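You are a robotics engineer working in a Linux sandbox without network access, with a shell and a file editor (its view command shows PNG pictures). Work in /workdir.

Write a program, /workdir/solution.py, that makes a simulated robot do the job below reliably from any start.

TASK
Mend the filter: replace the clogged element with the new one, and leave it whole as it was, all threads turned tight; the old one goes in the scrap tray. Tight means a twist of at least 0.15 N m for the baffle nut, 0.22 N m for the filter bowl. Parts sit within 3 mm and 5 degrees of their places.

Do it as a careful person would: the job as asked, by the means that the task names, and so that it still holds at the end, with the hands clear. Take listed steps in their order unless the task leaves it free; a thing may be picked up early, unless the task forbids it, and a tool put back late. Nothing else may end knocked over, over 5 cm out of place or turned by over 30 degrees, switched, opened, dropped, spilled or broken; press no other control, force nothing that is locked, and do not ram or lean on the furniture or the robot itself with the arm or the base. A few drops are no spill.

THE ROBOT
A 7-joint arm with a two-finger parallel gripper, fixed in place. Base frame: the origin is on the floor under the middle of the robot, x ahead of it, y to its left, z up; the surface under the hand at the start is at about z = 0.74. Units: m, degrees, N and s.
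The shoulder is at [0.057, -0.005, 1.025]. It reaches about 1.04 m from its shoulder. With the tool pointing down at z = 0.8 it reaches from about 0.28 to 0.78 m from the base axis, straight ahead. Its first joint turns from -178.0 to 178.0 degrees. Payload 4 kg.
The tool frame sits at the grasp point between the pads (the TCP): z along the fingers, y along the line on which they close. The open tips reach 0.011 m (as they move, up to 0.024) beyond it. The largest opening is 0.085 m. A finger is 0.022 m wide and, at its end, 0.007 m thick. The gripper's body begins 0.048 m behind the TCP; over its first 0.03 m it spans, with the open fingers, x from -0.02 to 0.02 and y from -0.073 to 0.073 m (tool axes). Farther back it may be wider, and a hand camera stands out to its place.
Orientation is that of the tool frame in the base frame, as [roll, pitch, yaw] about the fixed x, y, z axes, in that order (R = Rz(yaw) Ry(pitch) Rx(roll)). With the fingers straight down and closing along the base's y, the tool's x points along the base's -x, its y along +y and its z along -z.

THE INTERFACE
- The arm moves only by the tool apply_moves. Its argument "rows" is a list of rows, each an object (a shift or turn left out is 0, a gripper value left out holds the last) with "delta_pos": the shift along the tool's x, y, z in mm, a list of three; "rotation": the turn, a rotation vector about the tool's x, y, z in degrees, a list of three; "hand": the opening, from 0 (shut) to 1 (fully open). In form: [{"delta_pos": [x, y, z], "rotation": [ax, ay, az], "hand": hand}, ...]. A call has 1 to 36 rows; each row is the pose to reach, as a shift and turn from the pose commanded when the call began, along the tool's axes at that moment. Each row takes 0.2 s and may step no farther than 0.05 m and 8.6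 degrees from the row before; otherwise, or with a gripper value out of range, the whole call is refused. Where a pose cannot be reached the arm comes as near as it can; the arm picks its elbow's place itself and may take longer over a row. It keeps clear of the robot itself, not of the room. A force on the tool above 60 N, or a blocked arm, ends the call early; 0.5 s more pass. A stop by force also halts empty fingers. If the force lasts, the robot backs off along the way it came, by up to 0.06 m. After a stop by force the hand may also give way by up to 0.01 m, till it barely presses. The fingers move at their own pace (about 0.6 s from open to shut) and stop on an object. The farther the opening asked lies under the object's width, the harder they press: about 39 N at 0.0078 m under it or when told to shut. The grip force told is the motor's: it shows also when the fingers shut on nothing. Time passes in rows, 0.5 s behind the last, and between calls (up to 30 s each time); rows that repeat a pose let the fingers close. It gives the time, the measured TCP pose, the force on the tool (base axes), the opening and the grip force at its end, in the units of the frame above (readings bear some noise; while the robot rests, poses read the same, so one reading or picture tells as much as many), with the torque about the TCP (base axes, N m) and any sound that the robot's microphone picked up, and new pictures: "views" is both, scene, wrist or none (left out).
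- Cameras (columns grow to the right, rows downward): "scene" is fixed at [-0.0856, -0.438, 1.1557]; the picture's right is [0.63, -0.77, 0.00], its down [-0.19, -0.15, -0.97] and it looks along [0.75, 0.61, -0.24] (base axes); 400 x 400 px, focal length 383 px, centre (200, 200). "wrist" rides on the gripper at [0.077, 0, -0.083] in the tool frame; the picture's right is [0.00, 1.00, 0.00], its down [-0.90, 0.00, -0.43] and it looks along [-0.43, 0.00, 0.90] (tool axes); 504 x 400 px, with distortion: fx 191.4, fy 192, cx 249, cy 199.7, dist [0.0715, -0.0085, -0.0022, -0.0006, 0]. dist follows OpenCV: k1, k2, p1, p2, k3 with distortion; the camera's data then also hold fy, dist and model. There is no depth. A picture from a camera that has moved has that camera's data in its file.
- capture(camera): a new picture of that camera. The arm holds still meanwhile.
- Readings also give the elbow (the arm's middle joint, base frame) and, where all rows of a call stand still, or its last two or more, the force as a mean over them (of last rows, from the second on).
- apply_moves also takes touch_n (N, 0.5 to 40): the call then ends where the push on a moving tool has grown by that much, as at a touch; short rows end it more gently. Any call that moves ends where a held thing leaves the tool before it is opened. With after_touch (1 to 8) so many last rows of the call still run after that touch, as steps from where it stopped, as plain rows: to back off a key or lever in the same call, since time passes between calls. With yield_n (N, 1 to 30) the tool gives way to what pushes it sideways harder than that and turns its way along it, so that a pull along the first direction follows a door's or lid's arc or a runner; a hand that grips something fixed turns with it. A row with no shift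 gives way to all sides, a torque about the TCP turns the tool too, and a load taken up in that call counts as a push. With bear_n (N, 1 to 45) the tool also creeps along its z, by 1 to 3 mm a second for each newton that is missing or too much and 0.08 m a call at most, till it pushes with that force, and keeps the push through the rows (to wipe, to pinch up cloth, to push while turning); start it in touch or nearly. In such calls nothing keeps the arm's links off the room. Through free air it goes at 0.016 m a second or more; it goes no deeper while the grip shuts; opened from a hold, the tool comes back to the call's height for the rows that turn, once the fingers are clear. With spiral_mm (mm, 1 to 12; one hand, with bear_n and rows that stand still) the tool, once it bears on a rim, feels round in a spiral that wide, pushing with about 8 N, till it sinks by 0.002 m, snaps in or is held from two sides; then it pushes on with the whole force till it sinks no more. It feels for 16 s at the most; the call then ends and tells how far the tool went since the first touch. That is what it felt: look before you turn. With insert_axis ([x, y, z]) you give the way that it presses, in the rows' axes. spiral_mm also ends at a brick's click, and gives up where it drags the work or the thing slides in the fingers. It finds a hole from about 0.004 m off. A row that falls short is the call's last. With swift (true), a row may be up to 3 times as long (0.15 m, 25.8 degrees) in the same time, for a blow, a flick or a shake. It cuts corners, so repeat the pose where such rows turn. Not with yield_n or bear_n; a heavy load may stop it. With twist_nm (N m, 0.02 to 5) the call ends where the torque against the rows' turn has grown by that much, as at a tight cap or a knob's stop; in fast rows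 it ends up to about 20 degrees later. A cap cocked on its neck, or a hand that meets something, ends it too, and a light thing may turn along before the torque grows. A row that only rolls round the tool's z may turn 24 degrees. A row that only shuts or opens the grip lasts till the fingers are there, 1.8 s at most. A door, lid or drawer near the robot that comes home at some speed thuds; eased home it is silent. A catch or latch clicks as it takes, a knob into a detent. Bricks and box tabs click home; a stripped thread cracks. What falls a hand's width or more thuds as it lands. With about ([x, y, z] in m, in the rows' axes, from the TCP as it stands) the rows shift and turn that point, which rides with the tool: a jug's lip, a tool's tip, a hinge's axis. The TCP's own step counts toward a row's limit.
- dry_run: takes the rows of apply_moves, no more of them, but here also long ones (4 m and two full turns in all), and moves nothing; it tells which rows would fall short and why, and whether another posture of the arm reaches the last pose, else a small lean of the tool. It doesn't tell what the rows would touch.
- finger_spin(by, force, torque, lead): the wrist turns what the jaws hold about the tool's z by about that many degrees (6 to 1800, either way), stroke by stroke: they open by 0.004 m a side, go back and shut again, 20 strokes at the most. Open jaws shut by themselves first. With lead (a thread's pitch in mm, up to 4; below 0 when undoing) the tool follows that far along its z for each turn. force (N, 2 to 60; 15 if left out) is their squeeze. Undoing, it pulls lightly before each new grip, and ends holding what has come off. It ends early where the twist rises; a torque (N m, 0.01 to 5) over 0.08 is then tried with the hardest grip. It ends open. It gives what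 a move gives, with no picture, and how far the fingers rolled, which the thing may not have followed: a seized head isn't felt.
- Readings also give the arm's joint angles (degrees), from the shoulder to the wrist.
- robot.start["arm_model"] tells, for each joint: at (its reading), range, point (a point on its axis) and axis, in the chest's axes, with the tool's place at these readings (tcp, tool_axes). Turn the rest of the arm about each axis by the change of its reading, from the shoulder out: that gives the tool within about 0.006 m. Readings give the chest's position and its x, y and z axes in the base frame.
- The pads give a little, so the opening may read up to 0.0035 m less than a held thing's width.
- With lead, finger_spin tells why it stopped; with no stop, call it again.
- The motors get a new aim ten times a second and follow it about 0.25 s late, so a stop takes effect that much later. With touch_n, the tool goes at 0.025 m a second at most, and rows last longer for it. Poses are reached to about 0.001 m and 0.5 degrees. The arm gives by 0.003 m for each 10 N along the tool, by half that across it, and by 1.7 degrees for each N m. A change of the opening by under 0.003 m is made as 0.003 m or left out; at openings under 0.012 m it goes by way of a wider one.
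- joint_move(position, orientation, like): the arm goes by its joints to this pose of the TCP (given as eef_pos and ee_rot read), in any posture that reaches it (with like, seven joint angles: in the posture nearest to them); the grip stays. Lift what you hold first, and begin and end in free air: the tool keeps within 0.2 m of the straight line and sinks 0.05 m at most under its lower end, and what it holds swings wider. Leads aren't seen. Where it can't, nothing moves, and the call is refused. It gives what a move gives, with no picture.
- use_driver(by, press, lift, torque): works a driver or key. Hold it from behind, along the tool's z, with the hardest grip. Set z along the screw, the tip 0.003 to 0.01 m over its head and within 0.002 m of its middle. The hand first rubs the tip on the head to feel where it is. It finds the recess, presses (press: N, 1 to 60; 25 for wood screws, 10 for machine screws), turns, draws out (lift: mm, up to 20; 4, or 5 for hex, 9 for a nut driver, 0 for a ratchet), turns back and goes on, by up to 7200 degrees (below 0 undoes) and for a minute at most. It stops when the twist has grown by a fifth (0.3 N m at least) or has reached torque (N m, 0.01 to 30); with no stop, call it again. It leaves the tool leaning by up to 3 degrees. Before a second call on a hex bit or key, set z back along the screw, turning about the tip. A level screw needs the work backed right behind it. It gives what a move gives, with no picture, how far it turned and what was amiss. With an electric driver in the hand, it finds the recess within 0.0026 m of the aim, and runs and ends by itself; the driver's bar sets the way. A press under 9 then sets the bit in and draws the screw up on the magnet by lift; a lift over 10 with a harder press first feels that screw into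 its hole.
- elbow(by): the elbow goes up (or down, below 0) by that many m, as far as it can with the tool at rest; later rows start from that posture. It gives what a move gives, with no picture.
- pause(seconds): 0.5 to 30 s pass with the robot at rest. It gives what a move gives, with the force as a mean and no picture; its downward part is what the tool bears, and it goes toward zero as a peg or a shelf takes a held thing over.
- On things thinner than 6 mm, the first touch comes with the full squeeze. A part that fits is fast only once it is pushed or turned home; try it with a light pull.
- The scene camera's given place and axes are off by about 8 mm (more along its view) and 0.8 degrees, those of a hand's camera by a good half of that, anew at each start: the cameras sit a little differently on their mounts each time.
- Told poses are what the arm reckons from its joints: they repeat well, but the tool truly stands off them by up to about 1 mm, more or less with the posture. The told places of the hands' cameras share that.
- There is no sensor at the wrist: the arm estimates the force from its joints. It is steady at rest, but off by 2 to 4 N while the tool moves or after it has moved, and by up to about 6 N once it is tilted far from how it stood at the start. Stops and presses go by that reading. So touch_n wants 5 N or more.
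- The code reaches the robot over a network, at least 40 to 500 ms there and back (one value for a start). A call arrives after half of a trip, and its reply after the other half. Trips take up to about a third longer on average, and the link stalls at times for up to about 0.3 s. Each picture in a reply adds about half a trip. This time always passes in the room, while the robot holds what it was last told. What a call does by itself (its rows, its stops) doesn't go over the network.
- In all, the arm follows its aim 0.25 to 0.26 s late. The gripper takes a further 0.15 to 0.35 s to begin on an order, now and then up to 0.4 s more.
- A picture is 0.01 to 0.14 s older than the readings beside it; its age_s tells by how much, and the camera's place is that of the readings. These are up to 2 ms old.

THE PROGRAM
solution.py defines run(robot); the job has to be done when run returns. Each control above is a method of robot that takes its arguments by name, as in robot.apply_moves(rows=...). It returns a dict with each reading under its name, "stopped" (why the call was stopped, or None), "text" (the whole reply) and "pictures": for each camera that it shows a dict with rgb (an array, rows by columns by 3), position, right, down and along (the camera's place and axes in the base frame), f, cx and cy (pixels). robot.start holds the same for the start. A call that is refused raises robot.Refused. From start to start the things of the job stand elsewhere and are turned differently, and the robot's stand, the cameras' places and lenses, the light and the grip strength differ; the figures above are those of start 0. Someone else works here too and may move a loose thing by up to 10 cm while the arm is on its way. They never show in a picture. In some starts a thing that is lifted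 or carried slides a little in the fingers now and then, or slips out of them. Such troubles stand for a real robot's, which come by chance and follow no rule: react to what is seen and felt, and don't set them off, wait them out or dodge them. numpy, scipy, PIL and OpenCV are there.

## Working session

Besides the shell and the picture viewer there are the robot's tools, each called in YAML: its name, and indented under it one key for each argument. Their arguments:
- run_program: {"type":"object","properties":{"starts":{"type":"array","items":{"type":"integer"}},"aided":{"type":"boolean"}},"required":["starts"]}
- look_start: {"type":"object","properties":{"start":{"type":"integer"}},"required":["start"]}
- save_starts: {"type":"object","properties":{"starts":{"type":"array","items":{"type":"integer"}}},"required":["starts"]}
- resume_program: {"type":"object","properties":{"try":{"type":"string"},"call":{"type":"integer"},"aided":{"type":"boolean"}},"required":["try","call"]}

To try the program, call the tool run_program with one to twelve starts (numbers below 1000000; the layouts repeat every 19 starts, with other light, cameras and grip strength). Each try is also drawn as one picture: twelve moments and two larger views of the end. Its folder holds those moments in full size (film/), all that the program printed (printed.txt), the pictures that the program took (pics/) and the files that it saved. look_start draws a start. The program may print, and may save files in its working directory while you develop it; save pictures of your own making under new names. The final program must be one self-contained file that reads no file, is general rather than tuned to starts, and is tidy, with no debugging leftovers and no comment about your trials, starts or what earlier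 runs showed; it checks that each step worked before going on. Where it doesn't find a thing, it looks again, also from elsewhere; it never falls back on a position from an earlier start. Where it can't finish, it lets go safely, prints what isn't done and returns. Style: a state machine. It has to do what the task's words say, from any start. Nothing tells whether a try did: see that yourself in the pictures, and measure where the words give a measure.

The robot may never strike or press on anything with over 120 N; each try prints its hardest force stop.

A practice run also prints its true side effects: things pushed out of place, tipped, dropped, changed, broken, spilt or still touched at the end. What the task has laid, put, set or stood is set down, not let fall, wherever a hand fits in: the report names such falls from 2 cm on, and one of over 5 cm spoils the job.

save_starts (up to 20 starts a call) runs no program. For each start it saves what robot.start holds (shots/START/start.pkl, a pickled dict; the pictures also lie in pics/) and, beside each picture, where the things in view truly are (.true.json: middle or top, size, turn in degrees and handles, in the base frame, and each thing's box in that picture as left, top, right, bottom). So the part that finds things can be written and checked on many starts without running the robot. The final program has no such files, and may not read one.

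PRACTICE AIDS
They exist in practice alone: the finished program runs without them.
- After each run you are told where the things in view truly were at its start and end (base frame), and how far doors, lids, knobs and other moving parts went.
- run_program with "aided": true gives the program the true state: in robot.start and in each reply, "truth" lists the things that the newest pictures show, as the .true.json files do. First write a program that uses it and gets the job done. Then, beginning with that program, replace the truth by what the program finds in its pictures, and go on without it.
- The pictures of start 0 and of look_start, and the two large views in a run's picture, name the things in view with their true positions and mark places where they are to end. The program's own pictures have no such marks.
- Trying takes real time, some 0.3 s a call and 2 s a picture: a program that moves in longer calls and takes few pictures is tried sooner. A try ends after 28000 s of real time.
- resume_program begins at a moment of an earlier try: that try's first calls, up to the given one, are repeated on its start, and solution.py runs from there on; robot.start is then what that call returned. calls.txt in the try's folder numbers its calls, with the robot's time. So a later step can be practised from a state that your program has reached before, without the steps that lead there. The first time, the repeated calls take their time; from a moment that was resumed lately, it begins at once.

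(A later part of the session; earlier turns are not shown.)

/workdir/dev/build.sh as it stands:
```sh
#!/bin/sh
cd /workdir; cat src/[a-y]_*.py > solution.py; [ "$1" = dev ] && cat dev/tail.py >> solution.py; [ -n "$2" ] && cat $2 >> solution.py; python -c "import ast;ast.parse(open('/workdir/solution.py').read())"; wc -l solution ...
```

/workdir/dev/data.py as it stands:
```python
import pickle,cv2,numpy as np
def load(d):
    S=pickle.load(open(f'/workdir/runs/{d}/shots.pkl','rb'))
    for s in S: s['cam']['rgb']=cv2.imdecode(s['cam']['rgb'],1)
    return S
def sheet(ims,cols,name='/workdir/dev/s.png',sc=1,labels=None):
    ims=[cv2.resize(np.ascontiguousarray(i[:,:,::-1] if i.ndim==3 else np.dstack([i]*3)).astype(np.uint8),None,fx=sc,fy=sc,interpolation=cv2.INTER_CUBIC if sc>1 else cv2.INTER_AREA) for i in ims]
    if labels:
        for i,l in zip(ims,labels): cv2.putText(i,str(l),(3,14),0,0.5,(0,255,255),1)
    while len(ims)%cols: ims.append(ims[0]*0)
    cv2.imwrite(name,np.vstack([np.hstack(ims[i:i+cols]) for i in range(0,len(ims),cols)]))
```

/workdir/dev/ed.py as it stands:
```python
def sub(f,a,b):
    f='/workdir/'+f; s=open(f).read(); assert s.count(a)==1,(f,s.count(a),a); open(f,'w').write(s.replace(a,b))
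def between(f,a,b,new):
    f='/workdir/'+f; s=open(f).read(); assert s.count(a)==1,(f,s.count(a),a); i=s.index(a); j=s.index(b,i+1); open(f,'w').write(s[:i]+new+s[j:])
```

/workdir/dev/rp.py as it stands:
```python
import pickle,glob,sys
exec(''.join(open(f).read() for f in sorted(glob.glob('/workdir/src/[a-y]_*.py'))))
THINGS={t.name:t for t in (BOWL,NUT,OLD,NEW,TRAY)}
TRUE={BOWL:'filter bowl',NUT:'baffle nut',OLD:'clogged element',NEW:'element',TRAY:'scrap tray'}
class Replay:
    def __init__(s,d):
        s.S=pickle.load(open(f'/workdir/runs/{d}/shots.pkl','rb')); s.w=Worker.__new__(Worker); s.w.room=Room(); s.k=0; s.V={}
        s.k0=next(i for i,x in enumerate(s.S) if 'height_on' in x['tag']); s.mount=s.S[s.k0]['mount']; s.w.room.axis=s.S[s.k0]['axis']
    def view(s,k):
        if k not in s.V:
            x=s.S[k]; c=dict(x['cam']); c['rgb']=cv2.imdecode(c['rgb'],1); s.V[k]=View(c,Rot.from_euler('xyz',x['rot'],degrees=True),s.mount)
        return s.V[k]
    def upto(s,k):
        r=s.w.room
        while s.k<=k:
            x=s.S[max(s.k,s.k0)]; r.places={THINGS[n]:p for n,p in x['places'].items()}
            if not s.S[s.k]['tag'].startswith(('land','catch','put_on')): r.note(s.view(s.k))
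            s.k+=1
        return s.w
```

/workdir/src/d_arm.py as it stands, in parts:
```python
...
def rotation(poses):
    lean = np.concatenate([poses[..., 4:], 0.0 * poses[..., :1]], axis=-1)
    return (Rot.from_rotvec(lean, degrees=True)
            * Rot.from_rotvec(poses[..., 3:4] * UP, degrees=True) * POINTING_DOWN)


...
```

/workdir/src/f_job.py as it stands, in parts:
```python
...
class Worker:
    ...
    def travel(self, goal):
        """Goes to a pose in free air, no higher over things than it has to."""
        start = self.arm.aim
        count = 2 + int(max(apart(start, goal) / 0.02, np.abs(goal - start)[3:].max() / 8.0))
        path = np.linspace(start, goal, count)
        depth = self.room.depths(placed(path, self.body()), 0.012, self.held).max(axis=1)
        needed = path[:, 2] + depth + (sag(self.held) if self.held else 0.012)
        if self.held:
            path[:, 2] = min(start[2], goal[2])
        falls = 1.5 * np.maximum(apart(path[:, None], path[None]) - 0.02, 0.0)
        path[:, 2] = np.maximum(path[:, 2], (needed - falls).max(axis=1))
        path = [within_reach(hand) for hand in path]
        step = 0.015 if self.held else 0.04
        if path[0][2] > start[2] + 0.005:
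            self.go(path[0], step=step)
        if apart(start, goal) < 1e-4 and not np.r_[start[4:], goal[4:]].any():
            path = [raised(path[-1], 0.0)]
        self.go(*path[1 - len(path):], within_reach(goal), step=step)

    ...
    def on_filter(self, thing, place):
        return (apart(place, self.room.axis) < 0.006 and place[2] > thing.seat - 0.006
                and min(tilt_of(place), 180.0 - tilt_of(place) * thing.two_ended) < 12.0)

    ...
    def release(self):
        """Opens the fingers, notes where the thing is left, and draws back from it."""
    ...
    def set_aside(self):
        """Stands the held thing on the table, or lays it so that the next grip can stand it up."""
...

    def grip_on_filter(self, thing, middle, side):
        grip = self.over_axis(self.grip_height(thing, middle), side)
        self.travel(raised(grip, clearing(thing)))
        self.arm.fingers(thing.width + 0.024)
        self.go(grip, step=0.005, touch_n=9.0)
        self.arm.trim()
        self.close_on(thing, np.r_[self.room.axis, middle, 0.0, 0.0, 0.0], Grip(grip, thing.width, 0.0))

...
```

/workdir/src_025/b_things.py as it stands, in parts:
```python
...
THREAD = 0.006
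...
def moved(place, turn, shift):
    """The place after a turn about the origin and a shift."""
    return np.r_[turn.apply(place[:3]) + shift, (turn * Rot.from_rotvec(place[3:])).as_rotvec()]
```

View /workdir/runs/028_start509/film.png

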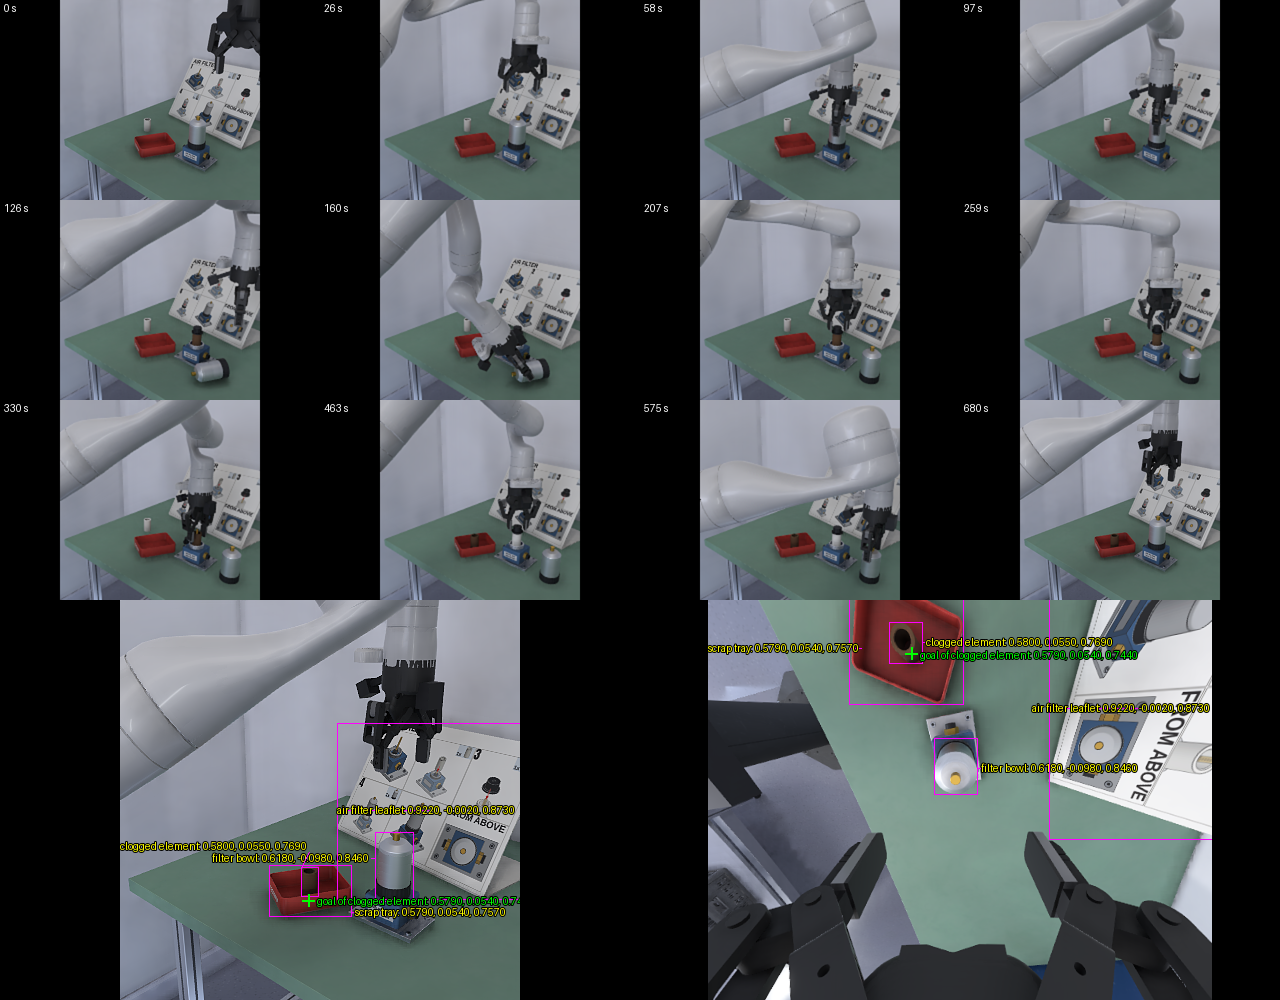

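```bash
cd /workdir; n=$(grep -n "torque grew" runs/028_start503/log.txt | head -1 | cut -d: -f1); sed -n "$((n-52)),$((n+12))p" runs/028_start503/log.txt | cut -c1-150
```

```text
166 348 trim<put_on<install [617.6, -147.0, 905.3, 110.5, 0.4, -0.3] F[-0.3, 2.2, -2.4] Tz0.02 op0.0271 g38.8 j[-55, 68, 42, 77, 99] 
167 349 trim<put_on<install [617.1, -148.5, 904.3, 109.9, -0.2, 0.2] F[-0.9, 1.1, -1.8] Tz0.0 op0.0271 g38.2 j[-54, 68, 42, 78, 98] 
168 349 catch_thread<put_on<install [617.1, -148.5, 904.3, 109.9, -0.2, 0.2] SHOT28 {}
169 352 lower<catch_thread<put_on [617.8, -148.0, 880.1, 109.9, -0.2, 0.2] F[0.1, 1.5, -3.2] Tz0.11 op0.0271 g38.5 j[-53, 70, 43, 75, 97] ["stopped in
170 353 catch_thread<put_on<install [617.8, -148.2, 879.5, 109.9, -0.0, 0.0] F[1.9, 1.9, -0.2] Tz0.1 op0.0271 g38.6 j[-53, 70, 43, 74, 97] 
171 360 catch_thread<put_on<install [618.4, -148.4, 877.1, -139.8, -0.1, 0.1] F[2.9, 1.9, -0.1] Tz0.03 op0.0271 g38.2 j[6, 72, -4, 64, -122] 
172 361 catch_thread<put_on<install [618.4, -148.4, 877.2, -139.9, -0.1, 0.1] F[6.1, 1.0, -9.7] Tz0.05 op0.0271 g38.2 j[6, 72, -4, 64, -122] 
173 362 catch_thread<put_on<install [618.4, -148.4, 877.2, -139.9, 0.0, 0.0] F[3.8, 1.5, -2.0] Tz0.03 op0.0271 g38.8 j[6, 72, -4, 64, -122] 
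174 364 fingers<regrip<tighten [618.3, -148.4, 877.0, -139.9, -0.1, 0.1] F[-0.7, 1.4, 0.5] Tz0.03 op0.0413 g0.1 j[6, 72, -4, 64, -122] 
175 369 regrip<tighten<install [616.8, -148.0, 877.8, 110.2, -0.1, -0.3] F[0.2, -0.4, -0.4] Tz-0.01 op0.0413 g0.1 j[-71, 71, 58, 82, 90] 
176 370 fingers<close_on<regrip [617.9, -147.6, 878.1, 110.3, -0.0, -0.4] F[3.7, 0.8, 0.5] Tz0.02 op0.0281 g39.3 j[-71, 71, 58, 82, 90] 
177 371 tighten<install [617.9, -147.6, 878.1, 110.3, -0.0, -0.4] F[3.5, 1.0, 1.5] Tz0.02 op0.0281 g39.2 j[-71, 71, 58, 82, 90] 
178 376 tighten<install [618.0, -148.6, 877.7, -139.8, -0.0, -0.3] F[4.4, 1.0, 0.6] Tz0.02 op0.0281 g39.0 j[-18, 71, 14, 65, -134] 
179 378 fingers<regrip<tighten [618.0, -148.6, 877.7, -139.8, 0.1, -0.2] F[1.5, 1.3, -1.7] Tz0.02 op0.0415 g0.0 j[-18, 71, 14, 65, -134] 
180 383 regrip<tighten<install [616.3, -148.9, 878.0, 110.2, 0.1, -0.3] F[-0.9, 3.1, -0.9] Tz0.02 op0.0415 g0.1 j[-72, 71, 59, 83, 89] 
181 384 fingers<close_on<regrip [618.0, -147.6, 878.9, 110.2, 0.1, -0.4] F[1.8, 1.7, -0.7] Tz0.02 op0.0276 g38.5 j[-72, 70, 59, 83, 89] 
182 385 tighten<install [618.0, -147.7, 878.9, 110.2, 0.1, -0.4] F[0.1, 2.2, 2.0] Tz0.02 op0.0276 g39.1 j[-72, 70, 59, 83, 89] 
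183 390 tighten<install [618.1, -148.7, 878.6, -139.7, 0.1, -0.2] F[2.4, 0.2, 1.8] Tz0.0 op0.0276 g38.7 j[-20, 71, 15, 65, -135] 
184 391 fingers<regrip<tighten [616.5, -148.7, 876.3, -139.7, 0.1, -0.2] F[-0.8, 1.3, -1.1] Tz0.04 op0.0415 g0.1 j[-20, 72, 15, 65, -135] 
185 396 regrip<tighten<install [616.2, -148.2, 878.8, 110.3, -0.1, -0.1] F[-0.8, 2.2, -0.9] Tz0.08 op0.0415 g0.0 j[-77, 70, 63, 86, 87] 
186 398 fingers<close_on<regrip [618.2, -147.8, 878.9, 110.2, -0.1, -0.5] F[3.3, 1.9, -3.5] Tz0.06 op0.0271 g39.1 j[-77, 71, 63, 86, 87] 
187 399 tighten<install [618.2, -147.8, 878.9, 110.3, -0.2, -0.4] F[1.0, 3.1, -0.8] Tz0.05 op0.0271 g39.1 j[-77, 70, 63, 86, 87] 
188 404 tighten<install [618.3, -148.5, 878.5, -139.9, -0.1, -0.2] F[2.8, 1.4, 3.5] Tz-0.02 op0.0271 g39.0 j[-29, 71, 23, 67, -140] 
189 405 fingers<regrip<tighten [618.3, -148.5, 878.4, -139.9, -0.1, -0.2] F[-0.1, 1.9, 0.0] Tz-0.04 op0.0413 g0.1 j[-29, 71, 23, 67, -140] 
190 410 regrip<tighten<install [616.8, -148.5, 878.4, 110.2, -0.1, -0.3] F[2.0, 1.9, -0.4] Tz0.03 op0.0413 g0.1 j[-77, 70, 64, 87, 87] 
191 412 fingers<close_on<regrip [618.0, -148.1, 878.3, 110.2, -0.1, -0.4] F[2.8, 0.9, -1.2] Tz0.02 op0.0281 g38.9 j[-77, 70, 64, 87, 87] 
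192 413 tighten<install [618.0, -148.0, 878.3, 110.2, -0.1, -0.4] F[2.6, 0.4, 0.0] Tz0.03 op0.0281 g38.8 j[-77, 70, 64, 87, 87] 
193 418 tighten<install [618.3, -148.3, 877.8, -139.9, 0.1, -0.2] F[2.4, -0.8, 4.0] Tz-0.03 op0.0281 g38.9 j[-30, 71, 24, 67, -141] 
194 419 fingers<regrip<tighten [618.4, -148.1, 877.7, -140.0, 0.1, -0.2] F[0.4, -0.5, -0.1] Tz-0.05 op0.0415 g0.0 j[-30, 71, 24, 67, -141] 
195 424 regrip<tighten<install [616.6, -148.7, 878.9, 110.2, 0.0, -0.3] F[-1.1, 2.5, -0.6] Tz0.02 op0.0415 g0.1 j[-78, 71, 64, 87, 87] 
196 426 fingers<close_on<regrip [618.2, -148.1, 879.2, 110.2, 0.1, -0.5] F[1.9, 1.2, -0.7] Tz-0.01 op0.0276 g39.0 j[-78, 70, 64, 87, 87] 
197 427 tighten<install [618.2, -148.1, 879.2, 110.2, -0.0, -0.5] F[0.8, 0.4, 1.6] Tz0.01 op0.0276 g38.2 j[-78, 70, 64, 87, 87] 
198 432 tighten<install [618.6, -148.0, 878.7, -140.0, 0.0, -0.4] F[2.8, 2.0, 2.3] Tz0.06 op0.0276 g38.8 j[-33, 71, 26, 67, -142] 
199 434 fingers<regrip<tighten [618.4, -148.2, 878.6, -140.1, 0.1, -0.3] F[-1.0, 1.4, -0.8] Tz0.05 op0.0415 g0.2 j[-33, 71, 26, 67, -143] 
200 439 regrip<tighten<install [616.7, -148.9, 878.8, 110.1, -0.1, -0.1] F[-0.7, 0.2, -1.0] Tz0.01 op0.0415 g0.1 j[-80, 70, 66, 88, 86] 
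201 440 fingers<close_on<regrip [618.2, -148.3, 879.0, 110.1, 0.0, -0.4] F[2.3, 2.0, -2.2] Tz0.05 op0.0271 g38.9 j[-80, 70, 66, 88, 86] 
202 441 tighten<install [618.2, -148.2, 879.0, 110.1, -0.1, -0.4] F[1.6, 1.1, 0.3] Tz0.07 op0.0271 g38.5 j[-80, 70, 66, 88, 86] 
203 446 tighten<install [618.5, -148.3, 878.5, -139.9, 0.1, -0.3] F[4.3, 1.2, 1.4] Tz0.15 op0.0271 g38.5 j[-35, 71, 28, 68, -144] 
204 448 fingers<regrip<tighten [618.5, -148.3, 878.5, -139.9, 0.2, -0.2] F[0.3, 0.8, -1.5] Tz0.12 op0.0413 g0.0 j[-35, 71, 28, 68, -143] 
205 453 regrip<tighten<install [616.8, -148.6, 878.4, 110.1, 0.1, -0.2] F[-0.7, 0.7, -0.3] Tz0.1 op0.0413 g0.1 j[-81, 70, 67, 89, 86] 
206 454 fingers<close_on<regrip [618.2, -147.8, 878.8, 110.1, 0.1, -0.3] F[3.5, 0.8, -0.8] Tz0.08 op0.0281 g38.6 j[-81, 70, 67, 89, 86] 
207 456 tighten<install [618.1, -147.8, 878.8, 110.1, 0.1, -0.3] F[4.6, 0.9, -0.1] Tz0.08 op0.0281 g38.4 j[-81, 70, 67, 89, 86] 
208 460 tighten<install [618.4, -148.2, 878.4, -140.0, 0.1, -0.1] F[3.6, 0.7, -0.3] Tz0.06 op0.0281 g38.7 j[-36, 70, 29, 68, -144] 
209 462 fingers<regrip<tighten [618.4, -148.3, 878.3, -140.1, 0.1, -0.1] F[0.2, 0.9, -2.0] Tz0.08 op0.0415 g0.0 j[-36, 70, 29, 68, -144] 
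210 467 regrip<tighten<install [616.8, -148.7, 878.4, 110.4, 0.1, -0.2] F[-0.1, 1.2, 0.5] Tz0.03 op0.0415 g0.2 j[-82, 70, 67, 90, 86] 
211 468 fingers<close_on<regrip [618.3, -148.0, 878.7, 110.4, 0.1, -0.4] F[1.6, 1.7, 0.0] Tz0.04 op0.0276 g38.9 j[-82, 70, 68, 90, 86] 
212 469 tighten<install [618.3, -147.9, 878.7, 110.4, 0.1, -0.4] F[1.7, 1.2, 0.9] Tz0.04 op0.0276 g38.6 j[-82, 70, 68, 90, 86] 
213 474 tighten<install [618.5, -148.1, 878.2, -139.9, -0.2, -0.3] F[2.9, 0.4, 3.0] Tz0.05 op0.0276 g38.4 j[-32, 71, 25, 67, -142] 
214 476 fingers<regrip<tighten [618.2, -148.4, 878.2, -140.0, -0.1, -0.2] F[-0.4, 1.6, 0.5] Tz0.03 op0.0415 g0.0 j[-32, 71, 25, 67, -142] 
215 481 regrip<tighten<install [616.3, -148.8, 878.5, 110.4, 0.0, -0.1] F[-1.3, -0.3, -0.8] Tz0.02 op0.0415 g0.1 j[-79, 70, 65, 88, 87] 
216 483 fingers<close_on<regrip [618.1, -147.6, 879.2, 110.4, 0.1, -0.3] F[2.9, 1.5, -1.9] Tz0.02 op0.0271 g38.6 j[-79, 70, 65, 88, 87] 
217 484 tighten<install [618.1, -147.6, 879.2, 110.4, 0.1, -0.3] F[1.2, 2.2, 0.4] Tz0.01 op0.0271 g38.7 j[-79, 70, 65, 88, 87] 
218 486 tighten<install [618.2, -148.1, 879.1, 57.1, 0.1, -0.6] F[-1.3, 1.7, -0.6] Tz-0.2 op0.0269 g39.1 j[-72, 71, 59, 83, 36] ['stopped in row 6: th
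219 487 fingers<regrip<nip_up [618.2, -148.1, 879.1, 57.7, -0.0, -0.6] F[-0.6, 1.3, -1.5] Tz0.05 op0.042 g0.0 j[-72, 71, 59, 83, 37] 
220 488 regrip<nip_up<tighten [617.8, -147.4, 871.1, 57.7, -0.0, 0.1] F[0.3, 1.5, 0.2] Tz0.15 op0.042 g0.2 j[-71, 70, 59, 83, 37] 
221 490 fingers<close_on<regrip [618.5, -147.7, 871.5, 57.7, -0.1, -0.1] F[3.0, 0.6, 0.0] Tz0.23 op0.0271 g38.5 j[-71, 70, 59, 83, 37] 
222 491 nip_up<tighten<install [618.5, -147.7, 871.5, 54.3, 0.0, -0.3] F[3.7, 1.0, -1.8] Tz0.35 op0.0269 g39.0 j[-72, 71, 60, 83, 33] 
223 492 nip_up<tighten<install [618.6, -147.8, 871.5, 50.2, -0.1, -0.1] F[2.2, 2.9, -1.5] Tz0.35 op0.0271 g38.8 j[-71, 70, 59, 82, 29] 
224 493 nip_up<tighten<install [618.5, -147.8, 871.5, 46.4, -0.2, 0.1] F[3.1, -0.9, 0.6] Tz0.53 op0.0271 g39.0 j[-70, 70, 58, 82, 26] 
225 494 fingers<release<install [618.5, -147.8, 871.4, 46.3, -0.2, 0.1] F[-0.9, 0.3, 0.0] Tz0.02 op0.0492 g0.0 j[-70, 70, 58, 82, 26] 
226 496 release<install [617.7, -147.5, 910.1, 45.4, -0.2, 0.1] F[-0.1, 1.0, -3.5] Tz-0.02 op0.0492 g0.0 j[-70, 68, 55, 86, 27] 
227 497 fingers<release<install [617.7, -147.5, 910.1, 45.4, -0.2, 0.1] F[-0.3, 1.0, -3.4] Tz-0.02 op0.0852 g0.0 j[-70, 68, 55, 86, 27] 
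228 499 travel<height_on_filter<install [617.6, -147.4, 906.5, 75.5, -0.1, 0.0] F[-2.4, -0.7, -0.4] Tz0.02 op0.0852 g0.1 j[-75, 68, 59, 88, 55] 
229 500 trim<height_on_filter<install [617.0, -148.1, 907.8, 75.5, -0.1, -0.1] F[-2.2, 0.5, -1.9] Tz0.01 op0.0852 g0.2 j[-75, 68, 59, 88, 55] 
230 501 trim<height_on_filter<install [618.2, -148.0, 906.4, 75.0, -0.1, 0.0] F[-0.1, -0.5, -1.7] Tz0.03 op0.0852 g0.0 j[-75, 68, 59, 88, 55] 
```

```bash
cd /workdir; n=$(grep -n "lower<catch" runs/028_start505/log.txt | head -1 | cut -d: -f1); sed -n "$((n-22)),$((n+24))p" runs/028_start505/log.txt | cut -c1-150
```

```text
137 348 travel<put_on<install [719.2, -48.2, 935.1, 96.5, 0.1, 0.0] F[-2.0, 2.0, 1.2] Tz0.1 op0.0291 g42.8 j[-48, 36, 40, 92, 86] 
138 348 put_on<install [719.2, -48.2, 935.1, 96.5, 0.1, 0.0] SHOT24 {}
139 356 lower<put_on<install [718.6, -48.4, 852.6, 96.6, 0.2, 0.1] F[-2.9, -0.1, 2.8] Tz0.13 op0.0291 g43.0 j[-46, 46, 41, 81, 83] ["stopped in row 31
140 357 lower<put_on<install [719.1, -48.4, 853.6, 96.5, -0.2, -0.2] F[-3.7, 0.1, 2.0] Tz0.06 op0.0291 g42.9 j[-46, 46, 41, 80, 83] ["stopped in row 4
141 360 lower<put_on<install [718.5, -48.1, 841.6, 96.0, -0.1, -0.0] F[-0.8, 1.2, 2.7] Tz0.09 op0.0291 g42.4 j[-45, 47, 41, 79, 82] ["stopped in row 8
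142 361 fingers<release<install [718.5, -48.1, 841.6, 96.0, -0.1, -0.0] F[-0.5, 0.9, 2.3] Tz0.09 op0.0512 g0.1 j[-45, 47, 41, 79, 82] 
143 363 release<install [718.5, -48.1, 889.7, 96.1, -0.1, -0.0] F[-1.9, -1.0, 1.0] Tz0.16 op0.0512 g0.2 j[-45, 43, 39, 85, 84] 
144 364 fingers<release<install [718.5, -48.2, 889.5, 96.0, -0.1, -0.0] F[-1.8, -0.9, 1.0] Tz0.16 op0.0853 g0.1 j[-45, 43, 39, 85, 84] 
145 366 travel<height_on_filter<install [718.6, -48.4, 886.9, 85.8, -0.1, 0.0] F[-2.2, 1.2, 2.1] Tz0.02 op0.0853 g0.0 j[-43, 43, 38, 84, 75] 
146 366 look<height_on_filter<install [718.6, -48.4, 886.9, 85.8, -0.1, 0.0] SHOT25 {}
147 368 travel<look_at<locate [620.6, 10.2, 850.1, 106.1, 0.0, -0.0] F[-1.4, -0.2, 3.1] Tz0.06 op0.0853 g0.2 j[-49, 76, 41, 68, 77] 
148 368 look<look_at<locate [620.6, 10.2, 850.1, 106.1, 0.0, -0.0] SHOT26 {}
149 370 fingers<pick<install [620.6, 10.1, 850.0, 106.1, 0.1, 0.0] F[-1.4, -0.2, 3.0] Tz0.05 op0.0853 g0.1 j[-49, 76, 41, 68, 77] 
150 372 travel<pick<install [620.3, 9.9, 798.0, 106.1, 0.1, 0.0] F[-1.1, -0.2, 0.9] Tz0.1 op0.0853 g0.1 j[-46, 79, 44, 62, 75] 
151 372 look<pick<install [620.3, 9.9, 798.0, 106.1, 0.1, 0.0] SHOT27 {}
152 373 fingers<pick<install [620.3, 10.0, 798.1, 106.1, 0.1, 0.0] F[-1.1, -0.3, 1.0] Tz0.1 op0.052 g0.1 j[-46, 79, 44, 62, 75] 
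153 374 pick<install [620.5, 10.3, 794.8, 106.1, 0.0, -0.0] F[-1.8, -1.5, 0.2] Tz0.06 op0.052 g0.0 j[-46, 79, 44, 61, 75] 
154 376 pick<install [620.0, 11.0, 769.1, 106.1, 0.0, -0.0] F[-0.9, 0.0, 2.1] Tz0.05 op0.052 g0.2 j[-44, 80, 45, 58, 74] 
155 378 fingers<close_on<pick [620.0, 11.0, 769.2, 106.1, 0.1, 0.0] F[-0.8, 0.1, 2.1] Tz0.04 op0.0273 g42.3 j[-44, 80, 45, 58, 74] 
156 380 travel<put_on<install [620.4, 10.3, 814.5, 106.0, 0.1, 0.0] F[-0.9, -0.3, 1.8] Tz-0.03 op0.0273 g42.3 j[-47, 78, 43, 64, 75] 
157 384 travel<put_on<install [719.0, -48.4, 905.1, 120.7, 0.2, 0.0] F[0.5, -0.6, 1.8] Tz0.22 op0.0273 g42.1 j[-50, 41, 42, 88, 109] 
158 384 catch_thread<put_on<install [719.0, -48.4, 905.1, 120.7, 0.2, 0.0] SHOT28 {}
159 387 lower<catch_thread<put_on [718.8, -49.0, 881.7, 120.7, 0.2, 0.0] F[-2.1, 0.6, 2.6] Tz0.07 op0.0273 g42.5 j[-49, 43, 43, 85, 108] ["stopped in 
160 389 lower<catch_thread<put_on [718.5, -48.5, 881.1, 120.7, 0.1, 0.1] F[-1.7, 0.8, 1.6] Tz0.11 op0.0273 g42.6 j[-49, 44, 43, 85, 108] ["stopped in 
161 391 lower<catch_thread<put_on [718.7, -48.2, 881.4, 120.7, 0.0, -0.0] F[-1.8, 0.2, 2.9] Tz0.15 op0.0273 g42.4 j[-49, 44, 42, 85, 108] ["stopped in
162 392 lower<catch_thread<put_on [718.5, -49.0, 881.8, 120.7, 0.1, 0.1] F[-2.7, 1.9, 3.1] Tz0.09 op0.0273 g42.5 j[-48, 43, 42, 85, 108] ["stopped in 
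163 394 lower<catch_thread<put_on [718.4, -48.8, 881.7, 121.2, -0.3, -0.3] F[-2.6, -0.2, 1.6] Tz0.02 op0.0273 g42.8 j[-48, 44, 42, 84, 108] ["stopped 
164 396 lower<catch_thread<put_on [719.5, -48.4, 882.2, 120.7, 0.0, 0.1] F[-2.2, 0.2, 0.4] Tz-0.01 op0.0273 g42.6 j[-48, 43, 42, 85, 108] ["stopped in
165 398 lower<catch_thread<put_on [718.8, -49.1, 882.1, 120.7, 0.0, 0.1] F[-3.1, 0.3, 1.3] Tz-0.01 op0.0273 g42.6 j[-48, 43, 42, 85, 108] ["stopped in
166 399 catch_thread<put_on<install [718.8, -49.0, 882.0, 120.7, 0.1, 0.1] F[-3.7, 0.6, 3.4] Tz0.0 op0.0273 g42.7 j[-48, 43, 42, 85, 108] 
167 409 catch_thread<put_on<install [717.9, -48.5, 876.6, -129.1, 0.1, 0.0] F[-4.9, 2.7, -3.6] Tz0.19 op0.0273 g42.3 j[-4, 45, 3, 78, -126] 
168 410 catch_thread<put_on<install [717.9, -48.5, 876.6, -129.1, 0.1, 0.2] F[-2.6, 2.7, -9.8] Tz0.17 op0.0273 g43.1 j[-4, 45, 3, 78, -126] 
169 411 catch_thread<put_on<install [717.9, -48.5, 876.6, -129.1, 0.1, 0.2] F[-4.9, 2.8, -3.1] Tz0.18 op0.0273 g42.8 j[-4, 45, 3, 78, -126] 
170 414 fingers<regrip<tighten [718.0, -48.6, 876.8, -129.1, 0.1, 0.0] F[-1.2, 0.2, 0.1] Tz0.13 op0.0421 g0.0 j[-4, 45, 3, 78, -126] 
171 419 regrip<tighten<install [718.8, -49.2, 876.2, 120.7, -0.3, -0.3] F[-1.9, 1.4, 2.3] Tz0.12 op0.0421 g0.2 j[-52, 44, 46, 85, 106] 
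172 421 fingers<close_on<regrip [718.5, -49.0, 876.2, 120.5, -0.3, -0.1] F[-3.6, -1.0, 1.2] Tz0.08 op0.0276 g42.6 j[-52, 44, 46, 85, 106] 
173 422 tighten<install [718.5, -49.0, 876.2, 120.5, -0.3, -0.1] F[-3.5, -1.4, 2.5] Tz0.08 op0.0276 g42.8 j[-52, 44, 46, 85, 106] 
174 427 tighten<install [718.5, -47.6, 875.5, -129.0, 0.1, -0.2] F[-3.5, 1.6, 3.6] Tz0.31 op0.0276 g42.8 j[-10, 45, 9, 77, -129] 
175 428 fingers<regrip<tighten [718.8, -49.0, 874.5, -129.3, -0.1, -0.1] F[-1.5, 0.8, 2.2] Tz0.18 op0.0416 g0.2 j[-10, 45, 9, 78, -129] 
176 434 regrip<tighten<install [719.3, -48.5, 875.0, 120.9, -0.4, 0.0] F[-1.6, -0.1, 0.2] Tz0.05 op0.0416 g0.0 j[-58, 44, 51, 87, 105] 
177 435 fingers<close_on<regrip [718.5, -49.0, 874.8, 120.8, -0.3, 0.2] F[-3.5, -1.1, 1.5] Tz0.01 op0.0281 g42.9 j[-58, 44, 51, 87, 105] 
178 436 tighten<install [718.5, -49.0, 874.8, 120.8, -0.4, 0.1] F[-3.5, -1.5, 2.6] Tz0.01 op0.0281 g43.0 j[-58, 44, 51, 87, 105] 
179 442 tighten<install [718.6, -47.8, 874.4, -129.4, 0.0, 0.0] F[-5.0, -0.5, 4.7] Tz0.21 op0.0281 g43.1 j[-17, 45, 14, 78, -132] 
180 444 fingers<regrip<tighten [719.3, -48.5, 872.8, -129.4, -0.1, -0.1] F[-1.3, -1.2, 2.6] Tz0.15 op0.0416 g0.0 j[-17, 45, 15, 78, -132] 
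181 449 regrip<tighten<install [718.8, -48.8, 874.5, 120.9, 0.0, 0.1] F[-0.5, -0.6, 0.4] Tz0.02 op0.0416 g0.1 j[-58, 44, 51, 87, 105] 
182 451 fingers<close_on<regrip [718.5, -49.0, 874.5, 120.8, 0.0, 0.1] F[-1.6, -0.7, 0.7] Tz0.09 op0.0273 g42.9 j[-58, 44, 51, 87, 105] 
183 452 tighten<install [718.5, -49.0, 874.4, 120.8, -0.1, 0.2] F[-3.3, -1.4, 3.5] Tz0.1 op0.0273 g42.8 j[-58, 44, 51, 87, 105] 
```

```bash
cd /workdir/dev; python - <<'E'
from ed import *
F='src/f_job.py'
sub(F,'''        try:
            if self.held:
                self.set_aside()
''','''        try:
            if self.held and self.at_seat():
                self.release()
            elif self.held:
                self.set_aside()
''')
sub(F,'''    def grip_on_filter(self''','''    def at_seat(self):
        """Whether the held part is down on its seat or its thread."""
        place = moved(self.hold, rotation(self.arm.aim), self.arm.aim[:3])
        return self.on_filter(self.held, place) and place[2] < self.held.seat + THREAD + 0.002

    def grip_on_filter(self''')
E
cd /workdir; dev/build.sh dev; cd dev; timeout 550 python mock.py 0.02 11 12 13 14 15 16 2>&1 | grep -v "^\[" | tail -24
```

```text
1271 solution.py
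== 11 ok=False t=578 pics=44 drops=2 cpu=10 0 [] ({'baffle nut': np.float64(0.0), 'filter bowl': np.float64(0.0)}, {'filter bowl': [0.668, -0.148, 0.846], 'baffle nut': [0.668, -0.148, 0.852], 'clogged element': [0.656, 0.054, 0.769], 'new element': [0.668, -0.151, 0.817], 'scrap tray': [0.656, 0.054, 0.758]}, array([ 0.668, -0.148]))
== 12 ok=True t=746 pics=60 drops=5 cpu=23 0 [] 
== 13 ok=True t=522 pics=38 drops=2 cpu=9 0 [] 
== 14 ok=True t=572 pics=43 drops=3 cpu=12 0 [] 
== 15 ok=True t=611 pics=47 drops=2 cpu=12 0 [] 
== 16 ok=True t=582 pics=44 drops=2 cpu=10 0 [] 
```

run_program:
  starts: [512,513,514,515,516,517,518,519,520,521,522,523]

```text
start 512: the program ran to its end; ended at 139 s after 117 calls; force stops 0; side effects: none; picture: runs/029_start512/film.png
truly, at the start (base frame, m): element middle [0.759, 0.17, 0.765], turned 142.0 degrees; filter bowl middle [0.718, -0.098, 0.846], turned -90.0 degrees; scrap tray top [0.806, 0.024, 0.744], turned -142.0 degrees
truly, at the end (base frame, m): element middle [0.759, 0.17, 0.765], turned 142.0 degrees; filter bowl middle [0.718, -0.098, 0.846], turned -90.0 degrees; scrap tray top [0.806, 0.024, 0.744], turned -142.0 degrees
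[7] find the filter: the table is not in view
[15] find the filter: the table is not in view
[23] find the filter: the table is not in view
[29] find the filter: the table is not in view
[35] find the filter: the table is not in view
[41] find the filter: the table is not in view
[47] find the filter: the table is not in view
[53] find the filter: the table is not in view
[59] find the filter: the table is not in view
[65] find the filter: the table is not in view
[71] find the filter: the table is not in view
[77] find the filter: the table is not in view
[83] find the filter: the table is not in view
[89] find the filter: the table is not in view
[95] find the filter: the table is not in view
[101] find the filter: the table is not in view
[107] find the filter: the table is not in view
[113] find the filter: the table is not in view
[117] Not done: find the filter, measure the filter, find the loose things, take the bowl off, take the nut off, scrap the old element, fit the new element, tighten the nut, tighten the bowl

start 513: the program ran to its end; ended at 740 s after 304 calls; force stops 0; side effects: none; picture: runs/029_start513/film.png
truly, at the start (base frame, m): element middle [0.545, 0.258, 0.765], turned 107.0 degrees; filter bowl middle [0.618, -0.148, 0.846], turned -90.0 degrees; scrap tray top [0.583, 0.096, 0.744], turned -171.0 degrees
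truly, at the end (base frame, m): filter bowl middle [0.618, -0.148, 0.846], turned 86.0 degrees; clogged element middle [0.585, 0.097, 0.769], turned -110.0 degrees; air filter leaflet middle [0.805, -0.097, 0.873], turned -100.0 degrees; scrap tray middle [0.583, 0.096, 0.757], turned -171.0 degrees
[134] fit the new element: the new element has moved
[304] The filter is mended.

start 514: the program ran to its end; ended at 784 s after 338 calls; force stops 0; side effects: none; picture: runs/029_start514/film.png
truly, at the start (base frame, m): element middle [0.7, -0.088, 0.765], turned 177.0 degrees; filter bowl middle [0.618, -0.098, 0.846], turned -90.0 degrees; scrap tray top [0.619, 0.077, 0.744], turned 120.0 degrees
truly, at the end (base frame, m): filter bowl middle [0.618, -0.098, 0.846], turned 94.0 degrees; clogged element middle [0.619, 0.078, 0.769], turned -89.0 degrees; scrap tray top [0.619, 0.077, 0.744], turned 120.0 degrees; scrap tray middle [0.619, 0.077, 0.757], turned 120.0 degrees; air filter leaflet middle [0.935, 0.103, 0.873], turned -101.0 degrees
[99] take the nut off: the baffle nut slipped out of the fingers
[110] take the nut off: the baffle nut has moved
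[242] tighten the bowl: the filter bowl slipped out of the fingers
[338] The filter is mended.

start 515: the program ran to its end; ended at 642 s after 284 calls; force stops 0; side effects: none; picture: runs/029_start515/film.png
truly, at the start (base frame, m): element middle [0.544, 0.245, 0.765], turned -107.0 degrees; filter bowl middle [0.518, -0.048, 0.846], turned -90.0 degrees; scrap tray top [0.624, 0.152, 0.744], turned 98.0 degrees
truly, at the end (base frame, m): filter bowl middle [0.518, -0.048, 0.846], turned 97.0 degrees; clogged element middle [0.624, 0.154, 0.769], turned -84.0 degrees; scrap tray top [0.624, 0.152, 0.744], turned 98.0 degrees; scrap tray middle [0.624, 0.152, 0.757], turned 98.0 degrees; air filter leaflet middle [0.82, 0.021, 0.873], turned -93.0 degrees
[284] The filter is mended.

start 516: the program ran to its end; ended at 645 s after 284 calls; force stops 0; side effects: none; picture: runs/029_start516/film.png
truly, at the start (base frame, m): element middle [0.498, 0.072, 0.765], turned 175.0 degrees; filter bowl middle [0.568, -0.148, 0.846], turned -90.0 degrees; scrap tray top [0.695, -0.003, 0.744], turned 59.0 degrees
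truly, at the end (base frame, m): filter bowl middle [0.568, -0.148, 0.846], turned 94.0 degrees; clogged element middle [0.697, -0.002, 0.769], turned -89.0 degrees; scrap tray top [0.695, -0.003, 0.744], turned 59.0 degrees; scrap tray middle [0.695, -0.003, 0.757], turned 59.0 degrees; air filter leaflet middle [0.923, 0.023, 0.873], turned -89.0 degrees
[134] fit the new element: the new element has moved
[284] The filter is mended.

start 517: the program ran to its end; ended at 671 s after 311 calls; force stops 0; side effects: none; picture: runs/029_start517/film.png
truly, at the start (base frame, m): element middle [0.582, 0.236, 0.765], turned -95.0 degrees; filter bowl middle [0.718, -0.098, 0.846], turned -90.0 degrees; scrap tray top [0.76, 0.074, 0.744], turned -53.0 degrees
truly, at the end (base frame, m): filter bowl middle [0.718, -0.098, 0.846], turned 96.0 degrees; clogged element middle [0.761, 0.074, 0.769], turned -91.0 degrees; scrap tray top [0.76, 0.074, 0.744], turned -53.0 degrees; scrap tray middle [0.76, 0.074, 0.757], turned -53.0 degrees; air filter leaflet middle [1.055, 0.079, 0.873], turned -86.0 degrees
[311] The filter is mended.

start 518: the program ran to its end; ended at 596 s after 272 calls; force stops 0; side effects: none; picture: runs/029_start518/film.png
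truly, at the start (base frame, m): element middle [0.596, 0.012, 0.765], turned -158.0 degrees; filter bowl middle [0.618, -0.098, 0.846], turned -90.0 degrees; scrap tray top [0.627, 0.148, 0.744], turned -51.0 degrees
truly, at the end (base frame, m): filter bowl middle [0.618, -0.098, 0.846], turned 95.0 degrees; clogged element middle [0.627, 0.148, 0.769], turned -81.0 degrees; scrap tray middle [0.627, 0.148, 0.757], turned -51.0 degrees; air filter leaflet middle [0.897, 0.07, 0.873], turned -72.0 degrees
[272] The filter is mended.

start 519: the program ran to its end; ended at 627 s after 276 calls; force stops 0; side effects: none; picture: runs/029_start519/film.png
truly, at the start (base frame, m): element middle [0.701, 0.245, 0.765], turned 147.0 degrees; filter bowl middle [0.668, -0.048, 0.846], turned -90.0 degrees; scrap tray top [0.631, 0.106, 0.744], turned -2.0 degrees
truly, at the end (base frame, m): filter bowl middle [0.668, -0.048, 0.846], turned 93.0 degrees; clogged element middle [0.633, 0.108, 0.769], turned -121.0 degrees; scrap tray top [0.631, 0.106, 0.744], turned -2.0 degrees; scrap tray middle [0.631, 0.106, 0.757], turned -2.0 degrees; air filter leaflet middle [0.937, 0.12, 0.873], turned -82.0 degrees
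[276] The filter is mended.

start 520: the program ran to its end; ended at 833 s after 345 calls; force stops 0; side effects: none; picture: runs/029_start520/film.png
truly, at the start (base frame, m): element middle [0.51, 0.101, 0.765], turned -120.0 degrees; filter bowl middle [0.568, -0.198, 0.846], turned -90.0 degrees; scrap tray top [0.635, -0.076, 0.744], turned 36.0 degrees
truly, at the end (base frame, m): filter bowl middle [0.568, -0.198, 0.846], turned 20.0 degrees; clogged element middle [0.637, -0.076, 0.769], turned -91.0 degrees; scrap tray top [0.635, -0.076, 0.744], turned 36.0 degrees; scrap tray middle [0.635, -0.076, 0.757], turned 36.0 degrees; air filter leaflet middle [0.857, -0.076, 0.873], turned -96.0 degrees
[49] take the bowl off: the filter bowl slipped out of the fingers
[345] The filter is mended.

start 521: the program ran to its end; ended at 635 s after 268 calls; force stops 0; side effects: none; picture: runs/029_start521/film.png
truly, at the start (base frame, m): element middle [0.617, 0.138, 0.765], turned -123.0 degrees; filter bowl middle [0.668, -0.098, 0.846], turned -90.0 degrees; scrap tray top [0.712, 0.308, 0.744], turned 94.0 degrees
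truly, at the end (base frame, m): filter bowl middle [0.668, -0.098, 0.846], turned 96.0 degrees; clogged element middle [0.713, 0.293, 0.769], turned -71.0 degrees; air filter leaflet middle [0.897, -0.014, 0.873], turned -100.0 degrees
[268] The filter is mended.

start 522: the program ran to its end; ended at 724 s after 282 calls; force stops 0; side effects: none; picture: runs/029_start522/film.png
truly, at the start (base frame, m): element middle [0.639, 0.212, 0.765], turned -179.0 degrees; filter bowl middle [0.618, -0.148, 0.846], turned -90.0 degrees; scrap tray top [0.58, 0.038, 0.744], turned -48.0 degrees; scrap tray middle [0.58, 0.038, 0.757], turned -48.0 degrees
truly, at the end (base frame, m): filter bowl middle [0.618, -0.148, 0.846], turned 87.0 degrees; clogged element middle [0.581, 0.037, 0.769], turned -86.0 degrees; scrap tray top [0.58, 0.038, 0.744], turned -49.0 degrees; scrap tray middle [0.58, 0.038, 0.757], turned -49.0 degrees; air filter leaflet middle [0.887, -0.1, 0.873], turned -109.0 degrees
[139] fit the new element: the new element slipped out of the fingers
[282] The filter is mended.

start 523: the program ran to its end; ended at 645 s after 292 calls; force stops 0; side effects: none; picture: runs/029_start523/film.png
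truly, at the start (base frame, m): element middle [0.713, 0.122, 0.765], turned 21.0 degrees; filter bowl middle [0.668, 0.002, 0.846], turned -90.0 degrees; scrap tray top [0.632, 0.259, 0.744], turned -51.0 degrees; scrap tray middle [0.632, 0.259, 0.757], turned -51.0 degrees
truly, at the end (base frame, m): filter bowl middle [0.668, 0.002, 0.846], turned 96.0 degrees; clogged element middle [0.633, 0.259, 0.769], turned -81.0 degrees; scrap tray top [0.632, 0.259, 0.744], turned -51.0 degrees; scrap tray middle [0.632, 0.259, 0.757], turned -51.0 degrees; air filter leaflet middle [0.944, 0.177, 0.873], turned -98.0 degrees
[292] The filter is mended.
```

```bash
cd /workdir/dev; python - <<'E'
from data import *
S=load('029_start512')
ims=[s['cam']['rgb'] for s in S[:6]]
for im in ims:
    p=cv2.GaussianBlur(im.astype(np.float32),(0,0),0.6)+4; r,g,b=np.moveaxis(p,2,0)
    print(((g>1.1*r)&(g>0.9*b)&(g>50)).mean().round(3), im[150:170,240:260].reshape(-1,3).mean(0).round())
sheet(ims,3,sc=0.8)
E
python /workdir/dev/sum.py 029
```

```text
0.01 [133. 144. 128.]
0.012 [133. 142. 127.]
0.003 [153. 164. 146.]
0.017 [138. 152. 135.]
0.009 [147. 158. 142.]
0.016 [138. 151. 135.]
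start512 gnan  []
start513 g37 L811 L770 L794 P842 P881 P882 P878 [2181 z871] idle0.28 0.09 0.15 0.22 0.45 P868 [1042 z863] idle-0.07 -0.09 0.17 0.07 0.12 -0.04 0.22 0.28 0.45 0.33 [1045 z862] idle-0.07 0.40 0.32 0.48 0.33 0.36 0.69 []
start514 g27 L811 L794 P842 P877 [2184 z871] idle0.06 0.46 L781 L810 P869 [1084 z864] idle0.00 0.47 0.79 ['99:thud']
start515 g26 L811 L770 L794 P842 P878 [2186 z871] idle0.06 0.32 0.40 0.31 0.39 0.25 0.24 0.29 0.15 0.44 P868 [1064 z862] idle0.12 0.31 0.18 0.42 0.45 0.49 0.50 0.88 []
start516 g45 L810 L770 L794 P842 P878 [2175 z870] idle-0.01 0.33 0.25 0.58 P869 [1083 z862] idle0.11 0.33 0.24 0.71 []
start517 g24 L810 L770 L794 P853 P854 P842 P877 [2245 z871] idle0.11 0.23 0.17 0.28 0.17 0.05 0.13 0.04 0.07 0.25 [2285 z870] idle0.02 0.06 0.14 0.21 0.02 0.01 0.25 0.33 0.33 0.00 [2325 z871] idle0.02 0.24 0.21 0.25 0.18 0.05 -0.21 0.24 0.38 0.40 P869 [1085 z864] idle-0.09 0.56 []
start518 g40 L810 L769 L794 P842 P877 [2179 z872] idle-0.11 0.36 P869 P869 [1075 z865] idle-0.05 0.34 0.33 0.15 0.82 []
start519 g26 L811 L770 L794 P853 P853 P854 P853 P842 P882 P882 P877 [2191 z872] idle-0.02 0.22 0.11 0.13 0.13 0.06 0.09 -0.02 0.23 0.37 P868 [1096 z862] idle-0.02 0.62 []
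start520 g24 L781 L810 L770 L794 P853 P853 P853 P854 P842 P882 P883 P882 P883 P882 P883 P883 P880 [2339 z870] idle-0.21 0.22 0.12 0.15 0.13 -0.01 -0.02 0.13 0.35 P893 P893 P893 P893 P893 P893 P893 [1079 z863] idle-0.10 0.40 0.78 ['49:thud']
start521 g36 L810 L769 L794 P842 P878 [2190 z873] idle-0.04 0.56 P868 P868 [1082 z863] idle0.18 0.46 0.94 []
start522 g45 L810 L769 L794 P839 P882 P878 [2177 z876] idle0.03 0.47 P870 [1088 z866] idle0.15 1.24 []
start523 g36 L811 L770 L788 P852 P853 P852 P854 P853 P854 P852 P883 P882 P883 P883 P878 [2267 z871] idle-0.16 0.52 P868 P868 [1069 z862] idle0.07 0.37 0.41 0.58 0.68 []
numpy/_core/fromnumeric.py:3860: RuntimeWarning: Mean of empty slice.
  return _methods._mean(a, axis=axis, dtype=dtype,
numpy/_core/_methods.py:144: RuntimeWarning: invalid value encountered in scalar divide
  ret = ret.dtype.type(ret / rcount)
```

View /workdir/dev/s.png

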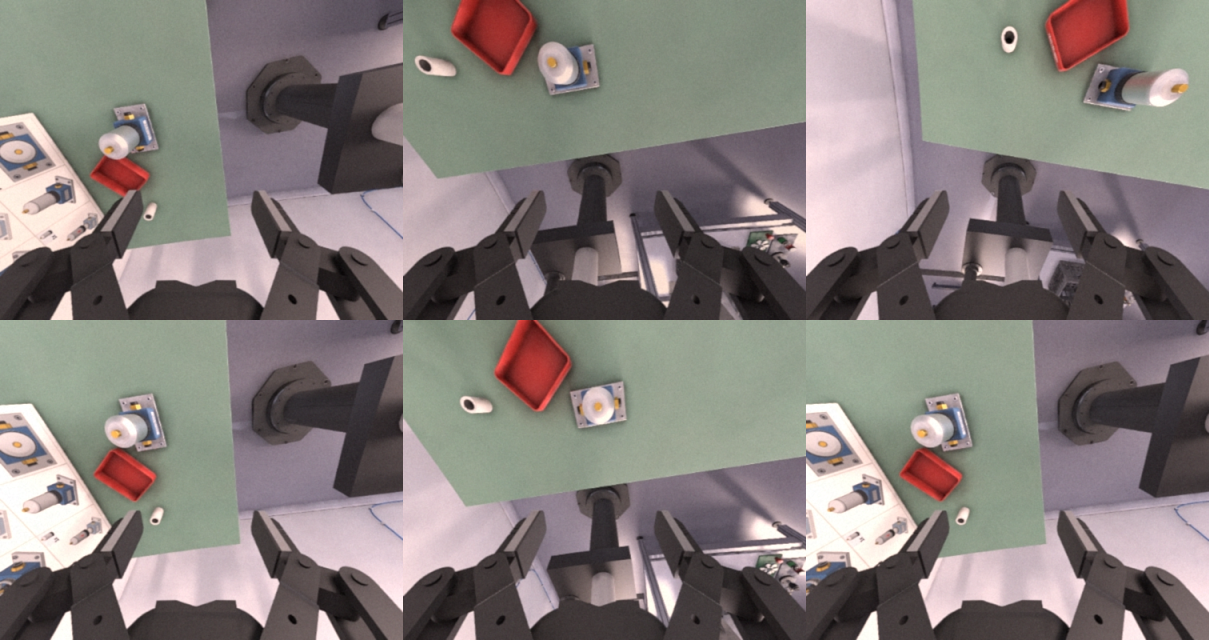

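```bash
cd /workdir; ls shots | tr '\n' ' '; ls shots/$(ls shots | head -1) shots/$(ls shots | head -1)/pics; sed -n 1,40p dev/t11.py | cut -c1-220
```

```text
0 1 10 11 12 13 14 15 16 17 18 2 3 4 5 6 7 8 9 shots/0:
pics
start.pkl

shots/0/pics:
000_scene.json
000_scene.png
000_scene.true.json
000_wrist.json
000_wrist.png
000_wrist.true.json
exec(open('/workdir/dev/rp.py').read())
import os,time
cv2.setNumThreads(1)
for d in sys.argv[1:]:
    R=Replay(d); S=R.S
    for k in range(R.k0+1,len(S)):
        if not(S[k]['tag'].startswith('look<look_at') and S[k-1]['tag'].startswith('look<look_at')) or S[k]['held'] or S[k-1]['held']: continue
        w=R.upto(k); V=[R.view(k-1),R.view(k)]; places=dict(w.room.places)
        for t in (BOWL,NUT,OLD,NEW):
            a,b=(S[j]['truth'].get(TRUE[t]) for j in (k-1,k))
            if t in places and w.on_filter(t,places[t]) and not(a and b): continue
            w.room.places={u:p for u,p in places.items() if u is not t}
            near=[S[j]['truth'][TRUE[t]] for j in sorted(range(len(S)),key=lambda j:abs(j-k+0.3)) if TRUE[t] in S[j]['truth']][:1]
            if not near: continue
            c=np.array(near[0]['centre']); vis=bool(all(v.shows(c+[[.02,.02,0],[-.02,-.02,0],[.02,-.02,0],[-.02,.02,0]]).all() for v in V) and c[2]>0.7 and (a or b))
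            t0=time.time(); p=w.recognise(V,t)
            if p is None: r='MISS' if vis else 'none'; print(d[-3:],k,t.name.split()[0 if t in (OLD,NEW) else 1],r,'vis',vis,'dist',max(np.linalg.norm(v.eye-c) for v in V).round(2),c,near[0]['tilt'],flush=True); continue
            e=np.linalg.norm(p[:3]-c)
            print(d[-3:],k,t.name.split()[0 if t in (OLD,NEW) else 1],'ok' if e<0.012 else 'FALSE','vis',vis,'score %.2f'%match(V,t,p)[0],'err %.1f'%(e*1000),'tilt %.0f/%.0f'%(tilt_of(p),near[0]['tilt']),p[:3].round(3),'
```

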